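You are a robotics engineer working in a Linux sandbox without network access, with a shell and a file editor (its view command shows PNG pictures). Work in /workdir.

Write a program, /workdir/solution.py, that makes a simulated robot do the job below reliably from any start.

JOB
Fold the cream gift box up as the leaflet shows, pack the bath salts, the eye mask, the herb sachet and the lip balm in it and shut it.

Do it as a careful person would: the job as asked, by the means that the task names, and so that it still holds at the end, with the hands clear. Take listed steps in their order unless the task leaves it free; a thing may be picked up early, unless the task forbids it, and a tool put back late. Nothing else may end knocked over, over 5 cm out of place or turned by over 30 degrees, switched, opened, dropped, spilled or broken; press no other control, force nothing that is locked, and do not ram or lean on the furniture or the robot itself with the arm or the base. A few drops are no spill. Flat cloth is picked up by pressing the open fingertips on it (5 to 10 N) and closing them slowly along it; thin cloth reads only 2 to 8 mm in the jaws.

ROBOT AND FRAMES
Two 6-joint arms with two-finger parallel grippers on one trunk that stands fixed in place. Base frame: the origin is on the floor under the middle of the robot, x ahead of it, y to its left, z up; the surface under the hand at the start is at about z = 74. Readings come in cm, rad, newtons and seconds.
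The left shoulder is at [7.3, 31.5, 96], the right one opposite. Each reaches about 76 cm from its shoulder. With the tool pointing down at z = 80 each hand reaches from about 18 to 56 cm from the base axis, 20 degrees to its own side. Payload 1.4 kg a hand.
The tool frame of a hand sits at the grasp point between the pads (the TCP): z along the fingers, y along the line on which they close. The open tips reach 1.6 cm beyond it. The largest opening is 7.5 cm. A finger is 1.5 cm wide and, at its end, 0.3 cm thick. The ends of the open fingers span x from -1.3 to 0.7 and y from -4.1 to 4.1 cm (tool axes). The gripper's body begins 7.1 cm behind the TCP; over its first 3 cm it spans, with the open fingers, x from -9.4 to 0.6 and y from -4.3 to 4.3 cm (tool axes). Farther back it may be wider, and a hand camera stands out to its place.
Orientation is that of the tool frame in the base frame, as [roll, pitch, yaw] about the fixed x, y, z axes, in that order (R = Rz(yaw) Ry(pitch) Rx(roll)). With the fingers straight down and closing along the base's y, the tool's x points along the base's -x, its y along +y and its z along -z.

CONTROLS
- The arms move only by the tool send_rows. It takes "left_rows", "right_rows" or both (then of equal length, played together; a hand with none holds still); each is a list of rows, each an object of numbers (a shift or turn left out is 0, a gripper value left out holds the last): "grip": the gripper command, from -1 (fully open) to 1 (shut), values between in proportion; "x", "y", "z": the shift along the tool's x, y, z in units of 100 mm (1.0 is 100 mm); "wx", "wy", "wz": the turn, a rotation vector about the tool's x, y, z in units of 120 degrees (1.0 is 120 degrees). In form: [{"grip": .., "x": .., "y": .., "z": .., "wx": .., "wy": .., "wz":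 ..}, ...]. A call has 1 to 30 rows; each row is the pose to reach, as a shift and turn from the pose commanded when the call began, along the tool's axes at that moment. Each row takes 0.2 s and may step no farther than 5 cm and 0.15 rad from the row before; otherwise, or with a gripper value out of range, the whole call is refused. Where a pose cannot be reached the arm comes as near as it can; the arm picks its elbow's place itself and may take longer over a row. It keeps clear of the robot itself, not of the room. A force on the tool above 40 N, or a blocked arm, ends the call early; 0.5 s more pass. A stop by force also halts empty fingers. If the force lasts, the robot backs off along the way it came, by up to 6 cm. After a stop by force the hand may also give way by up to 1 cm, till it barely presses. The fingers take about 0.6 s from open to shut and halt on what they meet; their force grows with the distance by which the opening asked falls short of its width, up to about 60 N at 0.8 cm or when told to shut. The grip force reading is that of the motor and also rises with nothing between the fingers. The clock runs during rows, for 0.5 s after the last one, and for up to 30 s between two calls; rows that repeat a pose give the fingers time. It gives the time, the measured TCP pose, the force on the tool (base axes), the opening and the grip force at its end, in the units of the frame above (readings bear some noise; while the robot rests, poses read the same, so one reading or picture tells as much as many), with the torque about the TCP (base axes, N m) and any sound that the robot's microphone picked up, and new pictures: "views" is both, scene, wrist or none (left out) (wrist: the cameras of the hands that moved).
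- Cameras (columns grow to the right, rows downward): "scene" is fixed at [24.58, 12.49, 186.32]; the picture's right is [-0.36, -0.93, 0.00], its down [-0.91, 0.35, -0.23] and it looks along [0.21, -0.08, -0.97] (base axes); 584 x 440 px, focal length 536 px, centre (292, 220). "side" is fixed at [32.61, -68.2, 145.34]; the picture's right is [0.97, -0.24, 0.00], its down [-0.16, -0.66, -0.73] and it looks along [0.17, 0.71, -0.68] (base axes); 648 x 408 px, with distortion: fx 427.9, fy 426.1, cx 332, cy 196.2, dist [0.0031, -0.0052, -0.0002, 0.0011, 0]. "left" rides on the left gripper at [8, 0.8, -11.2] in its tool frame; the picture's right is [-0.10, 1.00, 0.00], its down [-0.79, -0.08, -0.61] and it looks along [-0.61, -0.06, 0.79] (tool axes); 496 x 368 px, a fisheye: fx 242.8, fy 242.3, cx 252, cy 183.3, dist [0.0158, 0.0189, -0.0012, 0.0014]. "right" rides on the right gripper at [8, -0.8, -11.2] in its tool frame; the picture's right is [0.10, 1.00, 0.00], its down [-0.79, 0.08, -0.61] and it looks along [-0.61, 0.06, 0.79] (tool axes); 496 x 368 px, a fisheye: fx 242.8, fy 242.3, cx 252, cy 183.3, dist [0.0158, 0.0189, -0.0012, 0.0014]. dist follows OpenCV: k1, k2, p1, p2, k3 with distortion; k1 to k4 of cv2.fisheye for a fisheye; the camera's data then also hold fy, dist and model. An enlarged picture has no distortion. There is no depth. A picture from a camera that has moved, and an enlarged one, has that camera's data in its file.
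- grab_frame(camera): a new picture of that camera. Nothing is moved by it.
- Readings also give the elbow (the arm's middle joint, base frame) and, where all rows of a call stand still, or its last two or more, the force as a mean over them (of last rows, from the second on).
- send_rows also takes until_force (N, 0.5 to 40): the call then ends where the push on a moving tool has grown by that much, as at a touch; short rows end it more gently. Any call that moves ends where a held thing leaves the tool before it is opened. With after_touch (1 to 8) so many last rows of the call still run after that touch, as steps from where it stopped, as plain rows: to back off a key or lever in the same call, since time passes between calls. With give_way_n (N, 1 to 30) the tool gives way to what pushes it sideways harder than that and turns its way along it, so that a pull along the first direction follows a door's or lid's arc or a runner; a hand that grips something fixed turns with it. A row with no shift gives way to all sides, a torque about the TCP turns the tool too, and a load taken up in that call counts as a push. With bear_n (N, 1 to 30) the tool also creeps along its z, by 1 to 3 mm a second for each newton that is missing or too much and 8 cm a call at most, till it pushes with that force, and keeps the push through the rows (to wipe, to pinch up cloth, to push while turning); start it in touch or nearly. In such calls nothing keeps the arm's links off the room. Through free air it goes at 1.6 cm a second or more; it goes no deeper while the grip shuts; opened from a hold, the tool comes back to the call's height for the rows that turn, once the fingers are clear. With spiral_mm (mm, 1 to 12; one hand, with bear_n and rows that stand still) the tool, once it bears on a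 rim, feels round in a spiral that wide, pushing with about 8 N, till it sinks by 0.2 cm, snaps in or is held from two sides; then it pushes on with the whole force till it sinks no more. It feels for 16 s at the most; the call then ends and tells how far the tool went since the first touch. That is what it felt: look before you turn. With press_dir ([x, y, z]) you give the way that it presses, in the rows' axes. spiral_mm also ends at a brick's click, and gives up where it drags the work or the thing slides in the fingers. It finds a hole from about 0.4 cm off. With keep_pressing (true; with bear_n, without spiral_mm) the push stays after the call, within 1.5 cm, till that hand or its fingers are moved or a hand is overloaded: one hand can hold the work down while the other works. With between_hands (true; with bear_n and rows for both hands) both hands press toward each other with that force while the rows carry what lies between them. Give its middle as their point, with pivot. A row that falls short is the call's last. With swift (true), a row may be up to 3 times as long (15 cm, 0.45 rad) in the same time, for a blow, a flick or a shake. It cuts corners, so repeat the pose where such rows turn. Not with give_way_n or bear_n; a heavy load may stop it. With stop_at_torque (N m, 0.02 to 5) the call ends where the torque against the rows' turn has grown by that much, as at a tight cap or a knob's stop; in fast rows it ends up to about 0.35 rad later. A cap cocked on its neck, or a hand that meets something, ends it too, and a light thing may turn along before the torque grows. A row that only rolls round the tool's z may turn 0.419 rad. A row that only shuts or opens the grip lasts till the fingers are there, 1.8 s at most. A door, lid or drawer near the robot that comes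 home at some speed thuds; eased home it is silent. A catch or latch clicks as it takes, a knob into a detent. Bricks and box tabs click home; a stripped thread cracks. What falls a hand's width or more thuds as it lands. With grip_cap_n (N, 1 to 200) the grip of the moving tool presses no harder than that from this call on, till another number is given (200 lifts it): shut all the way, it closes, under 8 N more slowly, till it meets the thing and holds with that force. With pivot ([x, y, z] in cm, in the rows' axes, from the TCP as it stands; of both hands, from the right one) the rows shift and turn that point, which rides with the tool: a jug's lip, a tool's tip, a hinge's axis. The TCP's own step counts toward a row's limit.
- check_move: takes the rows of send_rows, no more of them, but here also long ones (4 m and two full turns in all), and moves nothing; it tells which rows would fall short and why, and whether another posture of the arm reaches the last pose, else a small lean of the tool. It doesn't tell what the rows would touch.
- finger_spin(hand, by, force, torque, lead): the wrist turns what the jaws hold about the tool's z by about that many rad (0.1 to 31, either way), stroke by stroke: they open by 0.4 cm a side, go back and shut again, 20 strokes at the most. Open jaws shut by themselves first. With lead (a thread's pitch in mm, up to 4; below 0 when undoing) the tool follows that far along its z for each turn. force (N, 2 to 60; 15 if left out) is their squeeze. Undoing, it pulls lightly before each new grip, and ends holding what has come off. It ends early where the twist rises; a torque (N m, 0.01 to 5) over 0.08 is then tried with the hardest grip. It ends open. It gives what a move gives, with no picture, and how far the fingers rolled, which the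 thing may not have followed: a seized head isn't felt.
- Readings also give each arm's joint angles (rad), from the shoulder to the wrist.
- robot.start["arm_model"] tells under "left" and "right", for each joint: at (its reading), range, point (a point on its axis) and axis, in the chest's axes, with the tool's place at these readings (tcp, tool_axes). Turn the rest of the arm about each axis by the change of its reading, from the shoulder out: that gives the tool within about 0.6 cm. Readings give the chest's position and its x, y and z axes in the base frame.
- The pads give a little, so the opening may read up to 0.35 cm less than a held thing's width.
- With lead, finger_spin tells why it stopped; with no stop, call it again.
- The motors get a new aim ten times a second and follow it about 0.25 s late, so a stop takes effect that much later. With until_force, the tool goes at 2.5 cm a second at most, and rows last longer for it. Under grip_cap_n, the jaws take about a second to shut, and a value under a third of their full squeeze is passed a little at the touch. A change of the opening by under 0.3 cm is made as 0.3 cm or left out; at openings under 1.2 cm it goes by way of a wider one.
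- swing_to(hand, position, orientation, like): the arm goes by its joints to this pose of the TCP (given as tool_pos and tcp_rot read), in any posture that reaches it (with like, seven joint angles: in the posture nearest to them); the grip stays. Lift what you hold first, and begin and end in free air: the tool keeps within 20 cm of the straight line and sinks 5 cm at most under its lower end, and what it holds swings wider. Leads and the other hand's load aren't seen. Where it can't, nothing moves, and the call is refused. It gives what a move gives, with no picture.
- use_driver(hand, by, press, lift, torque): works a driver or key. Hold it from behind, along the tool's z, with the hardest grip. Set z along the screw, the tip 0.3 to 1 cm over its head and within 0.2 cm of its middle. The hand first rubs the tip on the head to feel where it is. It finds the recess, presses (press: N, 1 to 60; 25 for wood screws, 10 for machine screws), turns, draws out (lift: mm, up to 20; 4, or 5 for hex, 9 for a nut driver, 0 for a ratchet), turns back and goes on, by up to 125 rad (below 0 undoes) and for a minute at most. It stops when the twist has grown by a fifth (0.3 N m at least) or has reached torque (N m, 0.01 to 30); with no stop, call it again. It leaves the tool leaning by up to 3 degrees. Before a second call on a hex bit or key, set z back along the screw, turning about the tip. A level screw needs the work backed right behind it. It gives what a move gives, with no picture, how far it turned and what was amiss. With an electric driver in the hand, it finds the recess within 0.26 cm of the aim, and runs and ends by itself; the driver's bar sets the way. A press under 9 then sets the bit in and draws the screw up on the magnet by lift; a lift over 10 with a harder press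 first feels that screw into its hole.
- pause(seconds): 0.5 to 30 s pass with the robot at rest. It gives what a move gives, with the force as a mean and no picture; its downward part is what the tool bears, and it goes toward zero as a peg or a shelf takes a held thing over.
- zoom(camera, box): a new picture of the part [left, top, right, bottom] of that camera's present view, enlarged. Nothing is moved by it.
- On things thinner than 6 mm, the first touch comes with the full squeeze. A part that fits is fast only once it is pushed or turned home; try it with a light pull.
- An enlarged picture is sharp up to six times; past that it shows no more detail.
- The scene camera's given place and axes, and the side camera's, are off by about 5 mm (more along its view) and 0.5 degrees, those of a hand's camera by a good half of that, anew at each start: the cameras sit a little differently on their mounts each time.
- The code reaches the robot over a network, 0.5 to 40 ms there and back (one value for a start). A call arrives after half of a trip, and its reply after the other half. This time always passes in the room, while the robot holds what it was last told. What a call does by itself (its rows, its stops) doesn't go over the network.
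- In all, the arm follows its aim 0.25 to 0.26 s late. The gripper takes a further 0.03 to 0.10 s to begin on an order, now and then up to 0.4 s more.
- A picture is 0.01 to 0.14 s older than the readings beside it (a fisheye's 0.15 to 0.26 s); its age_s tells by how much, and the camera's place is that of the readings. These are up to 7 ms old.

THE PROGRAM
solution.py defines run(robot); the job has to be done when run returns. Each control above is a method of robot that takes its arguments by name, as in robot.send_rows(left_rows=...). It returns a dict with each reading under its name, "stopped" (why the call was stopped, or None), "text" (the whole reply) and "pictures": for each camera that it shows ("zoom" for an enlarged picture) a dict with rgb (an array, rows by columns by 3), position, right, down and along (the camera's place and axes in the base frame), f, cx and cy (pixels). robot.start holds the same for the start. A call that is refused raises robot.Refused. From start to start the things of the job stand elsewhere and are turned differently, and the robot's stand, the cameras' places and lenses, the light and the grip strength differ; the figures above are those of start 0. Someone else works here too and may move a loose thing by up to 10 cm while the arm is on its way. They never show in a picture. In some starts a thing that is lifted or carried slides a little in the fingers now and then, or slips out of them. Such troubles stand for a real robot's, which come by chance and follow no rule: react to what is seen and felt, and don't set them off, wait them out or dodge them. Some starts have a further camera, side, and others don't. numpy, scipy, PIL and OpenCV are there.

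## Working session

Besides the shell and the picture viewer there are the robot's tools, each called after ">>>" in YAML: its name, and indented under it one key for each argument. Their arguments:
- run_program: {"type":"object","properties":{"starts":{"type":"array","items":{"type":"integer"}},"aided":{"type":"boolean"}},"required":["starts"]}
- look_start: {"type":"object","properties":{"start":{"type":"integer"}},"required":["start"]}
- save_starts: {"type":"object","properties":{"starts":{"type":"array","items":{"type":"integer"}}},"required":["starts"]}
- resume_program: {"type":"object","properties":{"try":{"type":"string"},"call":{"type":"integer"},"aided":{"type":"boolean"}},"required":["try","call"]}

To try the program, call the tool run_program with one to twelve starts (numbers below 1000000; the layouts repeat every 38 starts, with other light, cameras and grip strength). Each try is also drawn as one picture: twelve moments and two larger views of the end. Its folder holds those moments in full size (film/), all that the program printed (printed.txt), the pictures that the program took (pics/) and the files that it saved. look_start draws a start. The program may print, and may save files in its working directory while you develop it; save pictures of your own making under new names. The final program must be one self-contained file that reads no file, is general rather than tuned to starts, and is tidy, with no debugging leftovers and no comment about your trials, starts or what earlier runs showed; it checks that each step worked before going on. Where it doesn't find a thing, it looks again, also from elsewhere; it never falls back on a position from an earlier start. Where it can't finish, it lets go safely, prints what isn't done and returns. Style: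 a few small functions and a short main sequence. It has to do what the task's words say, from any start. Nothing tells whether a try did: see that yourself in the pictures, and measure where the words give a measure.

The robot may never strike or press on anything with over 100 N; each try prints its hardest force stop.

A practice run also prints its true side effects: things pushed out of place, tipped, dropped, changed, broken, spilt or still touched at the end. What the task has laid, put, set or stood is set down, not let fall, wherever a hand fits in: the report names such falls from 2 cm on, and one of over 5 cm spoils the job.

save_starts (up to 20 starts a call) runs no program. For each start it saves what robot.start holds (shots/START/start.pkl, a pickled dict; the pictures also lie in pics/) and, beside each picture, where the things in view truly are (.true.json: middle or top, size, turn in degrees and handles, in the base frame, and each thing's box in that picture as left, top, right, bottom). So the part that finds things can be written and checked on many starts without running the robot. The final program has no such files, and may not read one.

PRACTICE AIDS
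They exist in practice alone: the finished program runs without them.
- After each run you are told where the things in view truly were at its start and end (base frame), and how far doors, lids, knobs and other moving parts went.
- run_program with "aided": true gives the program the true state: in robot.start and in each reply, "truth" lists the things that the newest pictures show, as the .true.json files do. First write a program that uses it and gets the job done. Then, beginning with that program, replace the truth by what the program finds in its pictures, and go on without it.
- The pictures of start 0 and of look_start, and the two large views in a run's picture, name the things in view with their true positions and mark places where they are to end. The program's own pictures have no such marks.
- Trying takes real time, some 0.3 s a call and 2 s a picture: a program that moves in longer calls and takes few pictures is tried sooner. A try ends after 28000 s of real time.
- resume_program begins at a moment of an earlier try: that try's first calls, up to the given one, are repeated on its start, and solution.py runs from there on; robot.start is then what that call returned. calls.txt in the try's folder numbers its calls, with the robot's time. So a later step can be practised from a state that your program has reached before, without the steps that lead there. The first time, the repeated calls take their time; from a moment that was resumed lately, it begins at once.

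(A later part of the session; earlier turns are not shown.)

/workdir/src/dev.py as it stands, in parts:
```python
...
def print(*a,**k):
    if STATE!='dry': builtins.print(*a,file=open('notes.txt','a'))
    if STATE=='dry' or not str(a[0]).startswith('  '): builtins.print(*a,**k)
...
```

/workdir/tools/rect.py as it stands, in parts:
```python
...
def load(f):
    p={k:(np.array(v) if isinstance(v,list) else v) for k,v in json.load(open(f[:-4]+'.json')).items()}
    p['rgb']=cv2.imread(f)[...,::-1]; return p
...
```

```bash
cd /workdir && cat src/dev.py src/m1.py tools/mk.py tools/dry.py tools/fake.py tools/t6.py tools/views.py tools/v1.py tools/v2.py tools/sub.py
```

```text
import pickle, base64, time, os
ONCE=False
np.set_printoptions(precision=2,suppress=True,linewidth=170)
SHORT={'right side':'side+','left side':'side-','right front ear':'front ear+','left front ear':'front ear-','right back ear':'back ear+','left back ear':'back ear-','front wall':'front','wall top':'top','inner wall':'inner','back wall':'back','lid':'lid','right lid wing':'wing+','left lid wing':'wing-','lid flap':'flap'}
import builtins
def print(*a,**k):
    if STATE!='dry': builtins.print(*a,file=open('notes.txt','a'))
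    if STATE=='dry' or not str(a[0]).startswith('  '): builtins.print(*a,**k)
class Spy:
    def __init__(s,robot): s.r=robot; s.start=robot.start; s.T={}; s.n=0; s.log=[]; s.Refused=robot.Refused; s.clock=0; s.note(robot.start)
    def note(s,r):
        s.now={t['name']:t for t in r.get('truth',[])}; s.T.update(s.now); s.clock=r.get('clock',s.clock); s.last=r
        if 'cream gift box lid' in s.now and 'cream gift box back wall' not in s.now and 'cream gift box back wall' in s.T:
            b=s.T['cream gift box']; p=turn(UP,-b['yaw'])@(np.array(s.now['cream gift box lid']['pivot'])-b['centre']); s.T['cream gift box back wall']=dict(s.T['cream gift box back wall'],now=np.degrees(np.arctan2(p[2]-.05,p[1]-7.91)))
        for k,v in r.items():
            if any(w in k for w in('sound','heard','micro','click','thud','out of reach')) or k=='stopped' and v: print('  !!',s.n,k,v)
        if re.search('click|thud|crack',r.get('text','')): print('  !! text',s.n,[l for l in r['text'].split('\n') if re.search('click|thud|crack',l)])
        s.log.append({'n':s.n,**{k:v for k,v in r.items() if k not in('pictures','text')}})
    def __getattr__(s,name):
        def f(**kw):
            r=getattr(s.r,name)(**kw); s.n+=1; s.note(r); return r
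        return f
    def angles(s,T=None): return {SHORT[n[15:]]:t['now'] for n,t in (T or s.now).items() if 'now' in t and n[15:] in SHORT}
def brief(d): return ' '.join(f"{k.replace(' ear','E').replace('front','f').replace('back','b').replace('side','s')}={v:.0f}" for k,v in d.items() if abs(v)>.5)
def true_edge(start):
    t=next(t for t in start['truth'] if t['name']=='cream gift box'); return EDGES[min(EDGES,key=lambda k:np.hypot(k[0]-t['centre'][0],k[1]-t['centre'][1]))]
class Dev(Work):
    verbose=True; dry=False
    def __init__(s,robot):
        Work.__init__(s,Spy(robot)); s.views=[]; s.marks={}; s.t0=time.time()
        s.cams={k:{a:b for a,b in v.items() if a!='rgb'}|{'shape':v['rgb'].shape} for k,v in robot.start.get('pictures',{}).items()}
        if STATE and STATE!='dry':
            d=pickle.loads(base64.b64decode(STATE)); s.belief.x,s.belief.P,s.things,s.cams,s.robot.n,s.robot.T=d['x'],d['P'],d['things'],d['cams'],d['n'],d['T']
            for a,v in zip(s.arms,d['arms']): a.__dict__.update(v)
            s.__dict__.update(d.get('more',{})); s.holder=next((a for a in s.arms if a.hand==d['holder']),None)
    def mark(s,name):
        s.marks[name]=dict(holder=s.holder and s.holder.hand,x=s.belief.x.copy(),P=s.belief.P.copy(),things=s.things,cams=s.cams,n=s.robot.n,T=dict(s.robot.T),arms=[{k:v for k,v in a.__dict__.items() if k not in('robot','belief','partner')} for a in s.arms],
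            more={k:v for k,v in s.__dict__.items() if k in('edge','gifts','board','leaflet','packed','latched')})
        t=s.robot.T.get('cream gift box',{})
        print(f'== {name} call {s.robot.n} t={s.robot.clock:.0f} real {time.time()-s.t0:.0f} box',t.get('centre'),t.get('yaw'),t.get('tilt'),brief(s.robot.angles(s.robot.T)))
    def save(s): pickle.dump(dict(log=s.robot.log,marks=s.marks,views=s.views,joints=JOINTS),open('log.pkl','wb'))
    def zoom(s,cam='scene',c=(0,3,2),half=15):
        pic=s.cams[cam]; P=carry(s.belief.box,c)
        u=pixels(pic,carry(inverse(camera_pose(pic)),P)); k=half*pic['f']/np.linalg.norm(P-pic['position']); H,W=pic['shape'][:2]
        return s.robot.zoom(camera=cam,box=[int(v) for v in (max(0,u[0]-k*W/H),max(0,u[1]-k),min(W,u[0]+k*W/H),min(H,u[1]+k))])['pictures']['zoom']
    def sync(s):
        t=s.robot.T['cream gift box']; y=np.radians(t['yaw']); y+=2*np.pi*round((s.belief['box'][3]-y)/2/np.pi)
        s.belief.assume('box',[*t['centre'][:2],74,y],[.05,.05,.02,.007])
        for k,v in s.robot.angles(s.robot.T).items(): s.belief.assume(k,v,.3)
    def keep(s,pic,arm=None):
        s.views.append(dict(pic=pic,hand=arm and arm.hand,x=s.belief.x.copy(),P=s.belief.P.copy(),n=s.robot.n,T=dict(s.robot.T),arms=[{k:v for k,v in a.__dict__.items() if k not in('robot','belief','partner')} for a in s.arms]))
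    def look(s,arm=None):
        if arm: s.keep(s.robot.grab_frame(camera=arm.hand)['pictures'][arm.hand],arm)
        s.keep(s.zoom(c=(0,5,2),half=21)); s.sync()
    def aim(s,arm):
        if s.dry: return 1
        p=arm.pose; v=s.view(arm); s.keep(v.pic,arm); s.sync(); share=fit_box(v); print(f'  aim {share:.2f}',s.belief.box[:3,:3].T@(arm.pose-p)[:3,3]); return share
    def true_gift(s,name): t=s.robot.T[name]; return np.array([*t['centre'],np.radians(t['yaw'])])
    def see_gift(s,name,arm):
        if s.dry: s.robot.r.thing=GIFTS[name].size[1]; return 0
        s.keep(s.robot.grab_frame(camera=arm.hand)['pictures'][arm.hand],arm); old=s.gifts[name]; s.gifts[name]=s.true_gift(name); return np.linalg.norm((old-s.gifts[name])[:2])
    def see_in_hand(s,name,arm,held):
        if not s.dry: print('  in hand',(inverse(placed(s.true_gift(name)))@arm.pose)[:3,3],'planned',held[:3,3],arm.width)
        return held
    def find_gifts(s): s.gifts={n:s.true_gift(n) for n in GIFTS}
    def report(s):
        s.look()
        for n in GIFTS: print(' ',n,carry(inverse(s.belief.box),s.true_gift(n)[:3]),round(np.degrees(s.true_gift(n)[3]-s.belief['box'][3])),s.robot.T[n]['tilt'])
    def local(s,a): return carry(inverse(s.belief.box),a.pose[:3,3])
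    def note(s,arm,step,force):
        if s.verbose:
            A=s.robot.angles(); print('  ',s.robot.n,' '.join(f"{v:.0f}>{A.get(k,np.nan):.0f}" for k,v in step.angles.items()),*([f"| s {A.get('side+',np.nan):.0f} {A.get('side-',np.nan):.0f} e {A.get('front ear+',np.nan):.0f} {A.get('front ear-',np.nan):.0f} w {arm.width}"] if 'inner' in step.angles else []),s.local(arm),'lack',s.belief.box[:3,:3].T@arm.lack,'F',force.round(1))
    def calibrate(s,a):
        sg=SIDE[a.hand]
        for k,(v,R) in enumerate((((0,0,14),lean(sg*140,15,sg*160)),((-4,-sg*2,7),lean(sg*120,35,sg*120)),((5,-sg*2,7),lean(sg*70,20,sg*70)))):
            T=rigid(R,carry(s.belief.box,v))
            if joint_margin(a.hand,T)<.08: print('skip',k); continue
            travel(s,a,T,7.5 if k==0 else 0); a.follow([a.wanted],hold=2)
            view=s.view(a); s.keep(view.pic,a); fit_fingertips(view); fit_box(view)
        print(a.hand,(s.belief[a.hand]*1000).round(0),s.belief[a.hand+' camera'][:3]); park(s,a)
    def true_board(s):
        g=np.array([s.robot.T[n]['centre'] for n in('bath salts','eye mask','lip balm','herb sachet')]); a=unit((g[3]-g[0])*[1,1,0]); c=g.mean(0)*[1,1,0]
        s.board=rigid(np.column_stack([cross(a,UP),a,UP]),c+74*UP)
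        s.things=np.array([[*(c+y*a+x*cross(UP,a)+75.2*UP),2.0] for x in(-4.5,-1.5,1.5,4.5) for y in np.arange(-13,13.1,2.6)])
    def begin(s):
        s.sync(); s.true_board(); s.edge=true_edge(s.robot.start)
        for a in s.arms: park(s,a)
        for a in s.arms: s.calibrate(a)
        s.zoom(); s.sync()
_share=share_out
def share_out(*a):
    t=time.time(); c,*p=_share(*a)
    if c<UNFIT: print(f'  plan {c:.1f} at',a[0].belief['box'][[0,1,3]]*[1,1,57.3],p[0].hand,p[1],'pin',*(['stay'] if p[2] is None else [p[2][:2,3],(-p[2][:3,2]).round(2),p[2][:3,0].round(1)]),f'{time.time()-t:.1f}s')
    return c,*p
_slide=slide
def slide(work,place):
    r=_slide(work,place); print('  slid',r,place*[1,1,1,57.3],work.belief['box']*[1,1,1,57.3]); return r
def steps_run(robot,todo):
    w=Dev(robot); names=[n for n,_ in todo]
    try:
        for name,f in todo[names.index(FROM)+1 if FROM else 0:]:
            (f(w) if os.environ.get('X') or ONCE else persist(w,f)); w.mark(name)
            if name==UNTIL: break
    except Trouble as e: print('TROUBLE',e); w.mark('trouble')
    finally: w.save()
def explain(work,hand,q,width,others=()):
    B=arm_balls(hand,q,width); g=gaps_to_panels(B,work.panels({})); k=np.unravel_index(g.argmin(),g.shape)
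    return f"margin {np.minimum(q-JOINT_LOW,JOINT_HIGH-q)} panel {list(PANELS)[k[0]]} ball {k[1]} {g.min():.1f} table {(B[:,2]-B[:,3]-TABLE).min():.1f} things {gap_between(B,work.things):.1f} trunk {gaps_to_ledge(B[:-LINKS],1,TRUNK_FRONT,TRUNK_TOP).min():.1f} other {[round(gap_between(B[:-4],o),1) for o in others]}"
_travel=travel
def travel(work,arm,pose,*a):
    try: _travel(work,arm,pose,*a)
    except Trouble as e:
        if 'clear way' in str(e):
            for T in(arm.goal,pose): print('   ',T[:3,3],explain(work,arm.hand,joints_for(arm.hand,T),arm.width,[bulk(arm.partner)]))
        raise

_play=Arm.play; JOINTS=[]
def play(a,steps,**o):
    before=joints_for(a.hand,a.read_pose); _play(a,steps,**o)
    JOINTS.append((a.robot.n,a.hand,before,joints_for(a.hand,a.read_pose),joints_for(a.hand,a.aim),a.wanted,a.lead,a.push,a.force))
Arm.play=play
EDGES={(47.1, -4.6): 29.6, (46.4, -1.6): 24.6, (36.0, -15.1): 23.8, (48.0, -33.9): 28.6, (52.8, -7.5): 32.8, (42.6, -17.1): 23.8, (40.0, -19.8): 23.4, (51.0, -16.0): 29.2, (29.3, -6.5): 13.6, (49.5, -14.8): 26.4, (42.8, -19.5): 14.4, (33.0, -10.9): 18.2, (45.4, -19.2): 29.4, (43.2, -8.8): 29.6, (35.9, -18.1): 19.8, (41.4, -5.6): 14.2, (45.7, -14.6): 34.0, (38.4, -18.6): 24.2, (46.5, -20.7): 34.0, (48.1, -12.8): 27.8, (42.8, -7.9): 26.8, (43.5, -28.6): 27.2, (43.4, -2.5): 27.8, (53.4, -23.9): 33.8, (53.6, -25.0): 38.4, (38.9, -16.5): 19.0, (51.0, -20.1): 33.6, (35.2, -18.2): 19.6, (47.2, -3.9): 28.8, (35.6, -18.7): 22.2, (47.5, -8.5): 24.8, (52.5, -17.9): 29.0, (41.0, -9.7): 24.4, (45.6, -23.3): 29.0, (43.6, -20.2): 23.6, (42.0, -22.7): 23.8, (46.5, -4.2): 33.4, (34.3, -6.1): 19.6}
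SIDES=('side+','side-')
TODO=([('begin',Dev.begin)]+[('side-',lambda w:fold_flap(w,'side-',side_steps,raise_side,lambda a:a['side-']>72,True)),('side+',fold_sides)]
      +[(n.replace(' ',''),lambda w,n=n:fold_ear(w,n)) for n in('back ear+','back ear-','front ear-','front ear+')]
      +[('again',lambda w:[fold_ear(w,n) for n in('front ear+','front ear-')]),('tipfront',lambda w:tip_floor(w,'front',SIDES)),('up',lambda w:fold_flap(w,'front',front_steps,raise_front,lambda a:a['front']>38,False)),('crease',crease_front),('front',roll_front),('trouble',lambda w:0),('tipback',lambda w:tip_floor(w,'back',SIDES)),
        ('back',raise_back)]
      +[(n,lambda w,n=n:fold_wing(w,n)) for n in('wing+','wing-')]+[('flap',fold_tuck),('pack',lambda w:(w.find_gifts(),pack(w),w.report())),('shut',shut)])
GOAL=(42,-14,165)
def run(robot): steps_run(robot,TODO)
ONCE=True; ATTEMPTS=2
"""mk.py main.py [until] [run from]"""
import sys,glob,pickle,base64,py_compile,os
mods=os.environ.get('MODS','kin model cam est arm body plan fold place pack').split()
a=sys.argv[1:]+[None]*4
src=''.join(open(f'/workdir/src/{m}.py').read() for m in mods)+open('/workdir/src/dev.py').read()+'\n'+open('/workdir/src/'+a[0]).read()
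state=None
if a[2]:
    r=a[2].split(':'); d=sorted(glob.glob('/workdir/runs/%03d_'%int(r[0])+('start'+r[1] if r[1:] else '*')))[0]; m=pickle.load(open(d+'/log.pkl','rb'))['marks'][a[3]]
    state=base64.b64encode(pickle.dumps(m)); print(os.path.basename(d),'call',m['n'])
open('/workdir/solution.py','w').write(src+f'\nUNTIL={a[1]!r}\nFROM={a[3]!r}\nSTATE={state!r}\n'); py_compile.compile('/workdir/solution.py',doraise=True)
import os,sys,json,pickle,glob
sys.path.insert(0,'/workdir/tools')
from fake import Fake
from mont import mont
for _f in os.environ.get('MODS','kin model cam est arm body plan fold place pack').split()+['dev']:
    exec(compile(open(f'/workdir/src/{_f}.py').read(),f'/workdir/src/{_f}.py','exec'),globals())
STATE='dry'
Arm.q=property(lambda s: s.wanted if hasattr(s,'wanted') else joints_for(s.hand,s.read_pose))
"""dry run of solution.py with an ideal robot: fake.py START"""
import sys,json,pickle,numpy as np,copy
from scipy.spatial.transform import Rotation as Ro
class Fake:
    Refused=RuntimeError
    def __init__(s,start):
        s.start=pickle.load(open(f'/workdir/shots/{start}/start.pkl','rb')); s.truth=json.load(open(f'/workdir/shots/{start}/pics/000_scene.true.json'))['things']
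        s.start['truth']=s.truth; s.st={k:v for k,v in s.start.items() if k not in('pictures','text')}
    def send_rows(s,**kw):
        n=0
        for h in('left','right'):
            if h+'_rows' in kw:
                n=len(kw[h+'_rows']); assert n<=30
                r=kw[h+'_rows'][-1]; R=Ro.from_euler('xyz',s.st[h+'_tcp_rot'])
                s.st[h+'_tool_pos']=np.array(s.st[h+'_tool_pos'])+R.apply([r['x']*10,r['y']*10,r['z']*10])
                s.st[h+'_tcp_rot']=(R*Ro.from_rotvec(np.radians(120)*np.array([r['wx'],r['wy'],r['wz']]))).as_euler('xyz')
                if 'grip' in r: s.st[h+'_width']=getattr(s,'thing',3.3) if 'grip_cap_n' in kw else (1-r['grip'])*3.75
        s.st['clock']+=.2*n+.5
        return dict(s.st,stopped=None)
    def pause(s,seconds): s.st['clock']+=seconds; return dict(s.st,stopped=None)
    def grab_frame(s,camera): return dict(s.start)
    def zoom(s,camera,box): return dict(s.st,pictures={'zoom':s.start['pictures'][camera]})
"""t6.py START... : dry run of the whole job with an ideal robot and ideal outcomes"""
exec(open('/workdir/tools/dry.py').read())
exec(open('/workdir/src/m1.py').read())
from multiprocessing import Pool
import io,contextlib
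def wrap(f,result):
    def g(work,arm,*a):
        f(work,arm,*a)
        for k,v in result(a[-1]).items(): work.belief.assume(k,v,1)
    return g
crept=lambda steps:{k:max(0,rest_after(v)) for k,v in steps[-1].angles.items()}
prise,raise_side,raise_back=(wrap(f,crept) for f in(prise,raise_side,raise_back))
twist=wrap(twist,lambda s:s[-1].angles if s[0].base=='floor' else {s[0].base:17}); roll_over=wrap(roll_over,lambda s:{**s[-1].angles,'front ear+':90,'front ear-':90,'side+':88,'side-':88})
def one(s):
  with contextlib.redirect_stdout(io.StringIO()) as o:
    w=Dev(Fake(int(s))); w.verbose=False; w.dry=True; w.look=lambda arm=None:None; w.sync(); w.true_board(); w.edge=true_edge(w.robot.start); t=time.time()
    print('START',s,w.belief['box'][[0,1,3]]*[1,1,57.3],'edge',w.edge)
    for a in w.arms: park(w,a)
    for n,f in TODO[1:]:
        try: print(n); f(w)
        except Trouble as e: print('TROUBLE',n,e); break
    print('END',w.robot.n,round(w.robot.clock),round(time.time()-t))
  L=o.getvalue().split('\n')
  return '\n'.join(L) if os.environ.get('V') else ' '.join(l if l[:3] in('STA','TRO','END') else L[k-1:][0][:0]+'\n     '+next(x for x in L[k::-1] if x[:1]!=' ')+l for k,l in enumerate(L) if l[:3] in('STA','TRO','END') or 'slid' in l)
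if __name__=='__main__':
    for r in Pool(2).imap(one,sys.argv[1:]): print(r,flush=True)
"""stored views: groups of (hand view, zoom view) with truth"""
import os; os.environ.setdefault('MODS','kin model cam est see arm body plan fold place pack')
exec(open('/workdir/tools/dry.py').read().replace('Arm.q=property','_q=property'))
def tint_of(w,pic,arm):
    v=View(w.belief,pic,arm,w.blockers(),0); P=np.array([[x,y,74] for x in np.arange(w.edge+3,w.edge+32) for y in np.arange(-55,55.)])
    t=sample(v.chroma,v.pixels(P[v.shows(P)])); t=t[np.argsort(t[:,0])]; return np.median(t[len(t)//10:len(t)*4//10],0)
def opened(d):
    s=int(d.split('start')[1]); w=Dev(Fake(s)); w.dry=True; w.edge=true_edge(w.robot.start)
    w.tints={n:tint_of(w,w.robot.start['pictures'][n],a) for n,a in (('scene',None),('left',w.arms[0]),('right',w.arms[1]))}
    return w,pickle.load(open(d+'/log.pkl','rb'))['views']
def restore(w,v,belief=True):
    if belief: w.belief.x,w.belief.P=v['x'].copy(),v['P'].copy()
    for a,st in zip(w.arms,v['arms']): a.__dict__.update(st)
    arm=next((a for a in w.arms if a.hand==v['hand']),None)
    return View(w.belief,v['pic'],arm,w.blockers(),w.tints[v['hand'] or 'scene'])
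def draw(view,size=(500,375)):
    im=view.pic['rgb'][...,::-1].copy(); P=panel_poses(view.belief); pts=place_points(P[EDGE_PANEL],EDGE_POINT)
    vis=first_hits(P,view.camera()[:3,3],place_points(P[EDGE_PANEL],EDGE_POINT+.15*EDGE_OUT))>.98
    for u,s in zip(view.pixels(pts)[vis],view.shows(pts)[vis]): cv2.circle(im,tuple(int(round(x)) for x in np.clip(u,-99,999)),1,(0,0,255) if s else (255,80,0),-1)
    return cv2.resize(im,size)
exec(open('/workdir/tools/views.py').read())
from multiprocessing import Pool
exec(os.environ.get('P',''))
def one(d):
    w,V=opened(d); out=[]
    for k,(a,b) in enumerate(zip(V,V[1:])):
        if not(a['hand'] and not b['hand'] and b['n']==a['n']+1): continue
        views=[restore(w,b),restore(w,a)]; true=w.robot.angles(b['T']); old=w.belief.angles
        names=sorted([n for n in true if abs(true[n]-old[n])>3],key=lambda n:-abs(true[n]-old[n]))
        if not names or len(names)>3: continue
        if 'top' in names: names.remove('top'); w.belief.assume('top',true['top'],1)
        if not names: continue
        t=time.time()
        if os.environ.get('EXP'):
            for n in names: w.belief.assume(n,true[n]+np.random.choice([-8,8]),1)
        start=w.belief.angles
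        w.belief.doubt('box',[.3,.3,0,.02]); w.belief.doubt(a['hand'],.004)
        for n in names: w.belief.doubt(n,60)
        sh=[fit_box(v) for v in views]
        for n in names: w.belief.assume(n,start[n],1)
        read_creases(w.belief,views,names); mid=w.belief.angles
        w.belief.doubt('box',[.1,.1,0,.01]); w.belief.doubt(a['hand'],.004); sh=[fit_box(v) for v in views]; now=w.belief.angles
        err=max(abs(now[n]-true[n]) for n in names)
        out.append((err,f"{d[5:]} {k} {sh[0]:.2f} {sh[1]:.2f} {time.time()-t:.1f}s "+' '.join(f"{n}:{old[n]:.0f}>{true[n]:.0f}|{mid[n]:.0f}|{now[n]:.0f}" for n in names)))
        if err>3: cv2.imwrite(f'/tmp/v_{d[5:8]}_{k}.png',np.hstack([draw(v) for v in views]))
    return out
if __name__=='__main__':
    R=sum(Pool(2).map(one,[d for r in sys.argv[1:] for d in glob.glob('runs/%03d_*'%int(r))],1),[])
    for e,l in R:
        if e>float(os.environ.get('TH',3)): print(l)
    print(len(R),np.percentile([e for e,_ in R],[50,75,90,100]))
exec(open('/workdir/tools/views.py').read())
from multiprocessing import Pool
def one(s):
    w=Dev(Fake(s)); t=time.time(); pic=w.robot.start['pictures']['scene']; v=View(w.belief,pic,None,w.blockers(),0); e=table_edge(v); v=View(w.belief,pic,None,w.blockers(),table_tint(v,e))
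    f,p=find_box(v,e,range(0,360,15)); w.belief.assume('box',p,[2,2,.05,.1]); sh=fit_box(v); T=w.robot.T['cream gift box']; L=find_leaflet(v,e)
    im=draw(v,v.light.shape[::-1])
    for u in v.pixels(L[:,:3]): cv2.circle(im,tuple(int(x) for x in u),2,(0,255,0),-1)
    return f"{s} e{e-true_edge(w.robot.start):.1f} {f:.2f} {sh:.2f} {w.belief['box'][:2]-T['centre'][:2]} {(np.degrees(w.belief['box'][3])-T['yaw']+180)%360-180:.0f} L {v.found:.2f} {L[:,0].mean()-e:.0f} {time.time()-t:.0f}s",cv2.resize(im,(240,180))
if __name__=='__main__':
    R=Pool(2).map(one,range(38)); print(' | '.join(r for r,_ in R)); mont([i for _,i in R],'/tmp/m.png',7)
def sub(f,a,b,n=1):
    f='/workdir/src/'+f; s=open(f).read(); assert s.count(a)>=1 and (n==0 or s.count(a)==n),(f,a,s.count(a)); open(f,'w').write(s.replace(a,b))
def redef(f,name,text):
    """replace a top-level def/class (or append)"""
    import re
    f='/workdir/src/'+f; s=open(f).read(); m=re.search(r'^(def|class) %s\b.*?(?=^\S|\Z)'%name,s,re.S|re.M)
    new=text.strip('\n')+'\n\n\n' if text.strip() else ''
    s=s[:m.start()]+new+s[m.end():] if m else s.rstrip('\n')+'\n\n\n'+new
    open(f,'w').write(s.rstrip('\n')+'\n')
```

```bash
cd /workdir && cp -r src old/src_c11a && sed -i "s/kin model cam est arm body/kin model cam est see arm body/" tools/mk.py tools/dry.py && export OMP_NUM_THREADS=1 OPENBLAS_NUM_THREADS=1 && time EXP=1 TH=4 python3 tools/v1.py 37 39 49 52 57 58 72 75 80; python3 - <<'E'
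import json,numpy as np
for s in range(38):
    T={t['name']:t for t in json.load(open(f'/workdir/shots/{s}/pics/000_scene.true.json'))['things']}
    g=[T[n]['centre'][:2] for n in('bath salts','eye mask','lip balm','herb sachet') if n in T]
    print(s,len(g),np.round(np.mean(g,0)).astype(int),end=' | ')
E
```

```text
037_start2 4 0.99 0.85 1.3s side-:2>8|14|13
039_start37 9 0.46 0.86 1.3s side-:0>8|3|14
039_start37 12 0.51 0.53 1.1s side-:8>79|86|93
072_start37 7 0.82 0.15 8.0s lid:-1>46|44|44 back:12>48|27|27 back ear-:81>86|90|90
080_start37 31 0.78 0.67 0.8s flap:76>90|85|84
32 [ 1.66  2.96  5.48 21.23]
0 4 [51 27] | 1 4 [51 24] | 2 4 [53 19] | 3 4 [46 14] | 4 4 [62 31] | 5 4 [46 20] | 6 4 [43 15] | 7 4 [62 22] | 8 4 [52 32] | 9 4 [50 22] | 10 4 [51 12] | 11 4 [34 28] | 12 4 [49 15] | 13 4 [64 20] | 14 4 [53 12] | 15 4 [55 28] | 16 4 [58 19] | 17 4 [47 17] | 18 4 [59 16] | 19 4 [48 26] | 20 4 [59 29] | 21 4 [50 11] | 22 4 [44 32] | 23 4 [66 13] | 24 4 [61  8] | 25 4 [36 19] | 26 4 [53 16] | 27 4 [35 18] | 28 4 [46 31] | 29 4 [45 14] | 30 4 [46 28] | 31 4 [62 18] | 32 4 [49 28] | 33 4 [53 24] | 34 4 [46 19] | 35 4 [42 23] | 36 4 [57 28] | 37 4 [38 28] | 
real	0m44.707s
user	1m15.655s
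sys	0m0.765s
```

```bash
cd /workdir && df -h . | tail -1; du -sh runs; ls runs/080_start37 runs/080_start37/pics | head -30 | tr '\n' ' '; ls runs/080_start37/pics | wc -l; python3 - <<'E'
import pickle
V=pickle.load(open('/workdir/runs/080_start37/log.pkl','rb'))['views']; print([(v['n'],v['hand']) for v in V][:12],len(V))
for s in range(0,38,3):
    p=pickle.load(open(f'/workdir/shots/{s}/start.pkl','rb'))['pictures']['scene']; print(s,p['rgb'].shape,p.get('dist'),round(p['f']),p['cx'],p['cy'],[round(v) for v in p['position']],end=' | ')
E
```

```text
/dev/vda        252G  2.2G   79G   3% /
613M	runs
runs/080_start37: calls.txt film film.png log.pkl notes.txt pics printed.txt solution.py  runs/080_start37/pics: 474_zoom.json 474_zoom.png 477_right.json 477_right.png 488_right.json 488_right.png 489_zoom.json 489_zoom.png 495_left.json 495_left.png 502_left.json 502_left.png 503_zoom.json 503_zoom.png 509_right.json 509_right.png 520_right.json 520_right.png 521_zoom.json 78
[(421, 'right'), (432, 'right'), (433, None), (438, 'left'), (445, 'left'), (446, None), (452, 'right'), (462, 'right'), (463, None), (468, 'right'), (475, 'right'), (476, None)] 38
0 (440, 584, 3) None 536 292.0 220.0 [25, 12, 186] | 3 (440, 584, 3) None 580 292.0 220.0 [83, -30, 187] | 6 (440, 584, 3) None 495 292.0 220.0 [17, -41, 173] | 9 (440, 584, 3) None 566 292.0 220.0 [30, -30, 179] | 12 (440, 584, 3) None 418 292.0 220.0 [29, -34, 174] | 15 (440, 584, 3) None 464 292.0 220.0 [40, 34, 172] | 18 (440, 584, 3) None 523 292.0 220.0 [27, -28, 188] | 21 (440, 584, 3) None 406 292.0 220.0 [54, -8, 195] | 24 (440, 584, 3) None 604 292.0 220.0 [50, 7, 192] | 27 (440, 584, 3) None 571 292.0 220.0 [58, -51, 208] | 30 (440, 584, 3) None 431 292.0 220.0 [32, -28, 176] | 33 (440, 584, 3) None 460 292.0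 220.0 [25, -4, 192] | 36 (440, 584, 3) None 511 292.0 220.0 [33, 2, 178] | 
```

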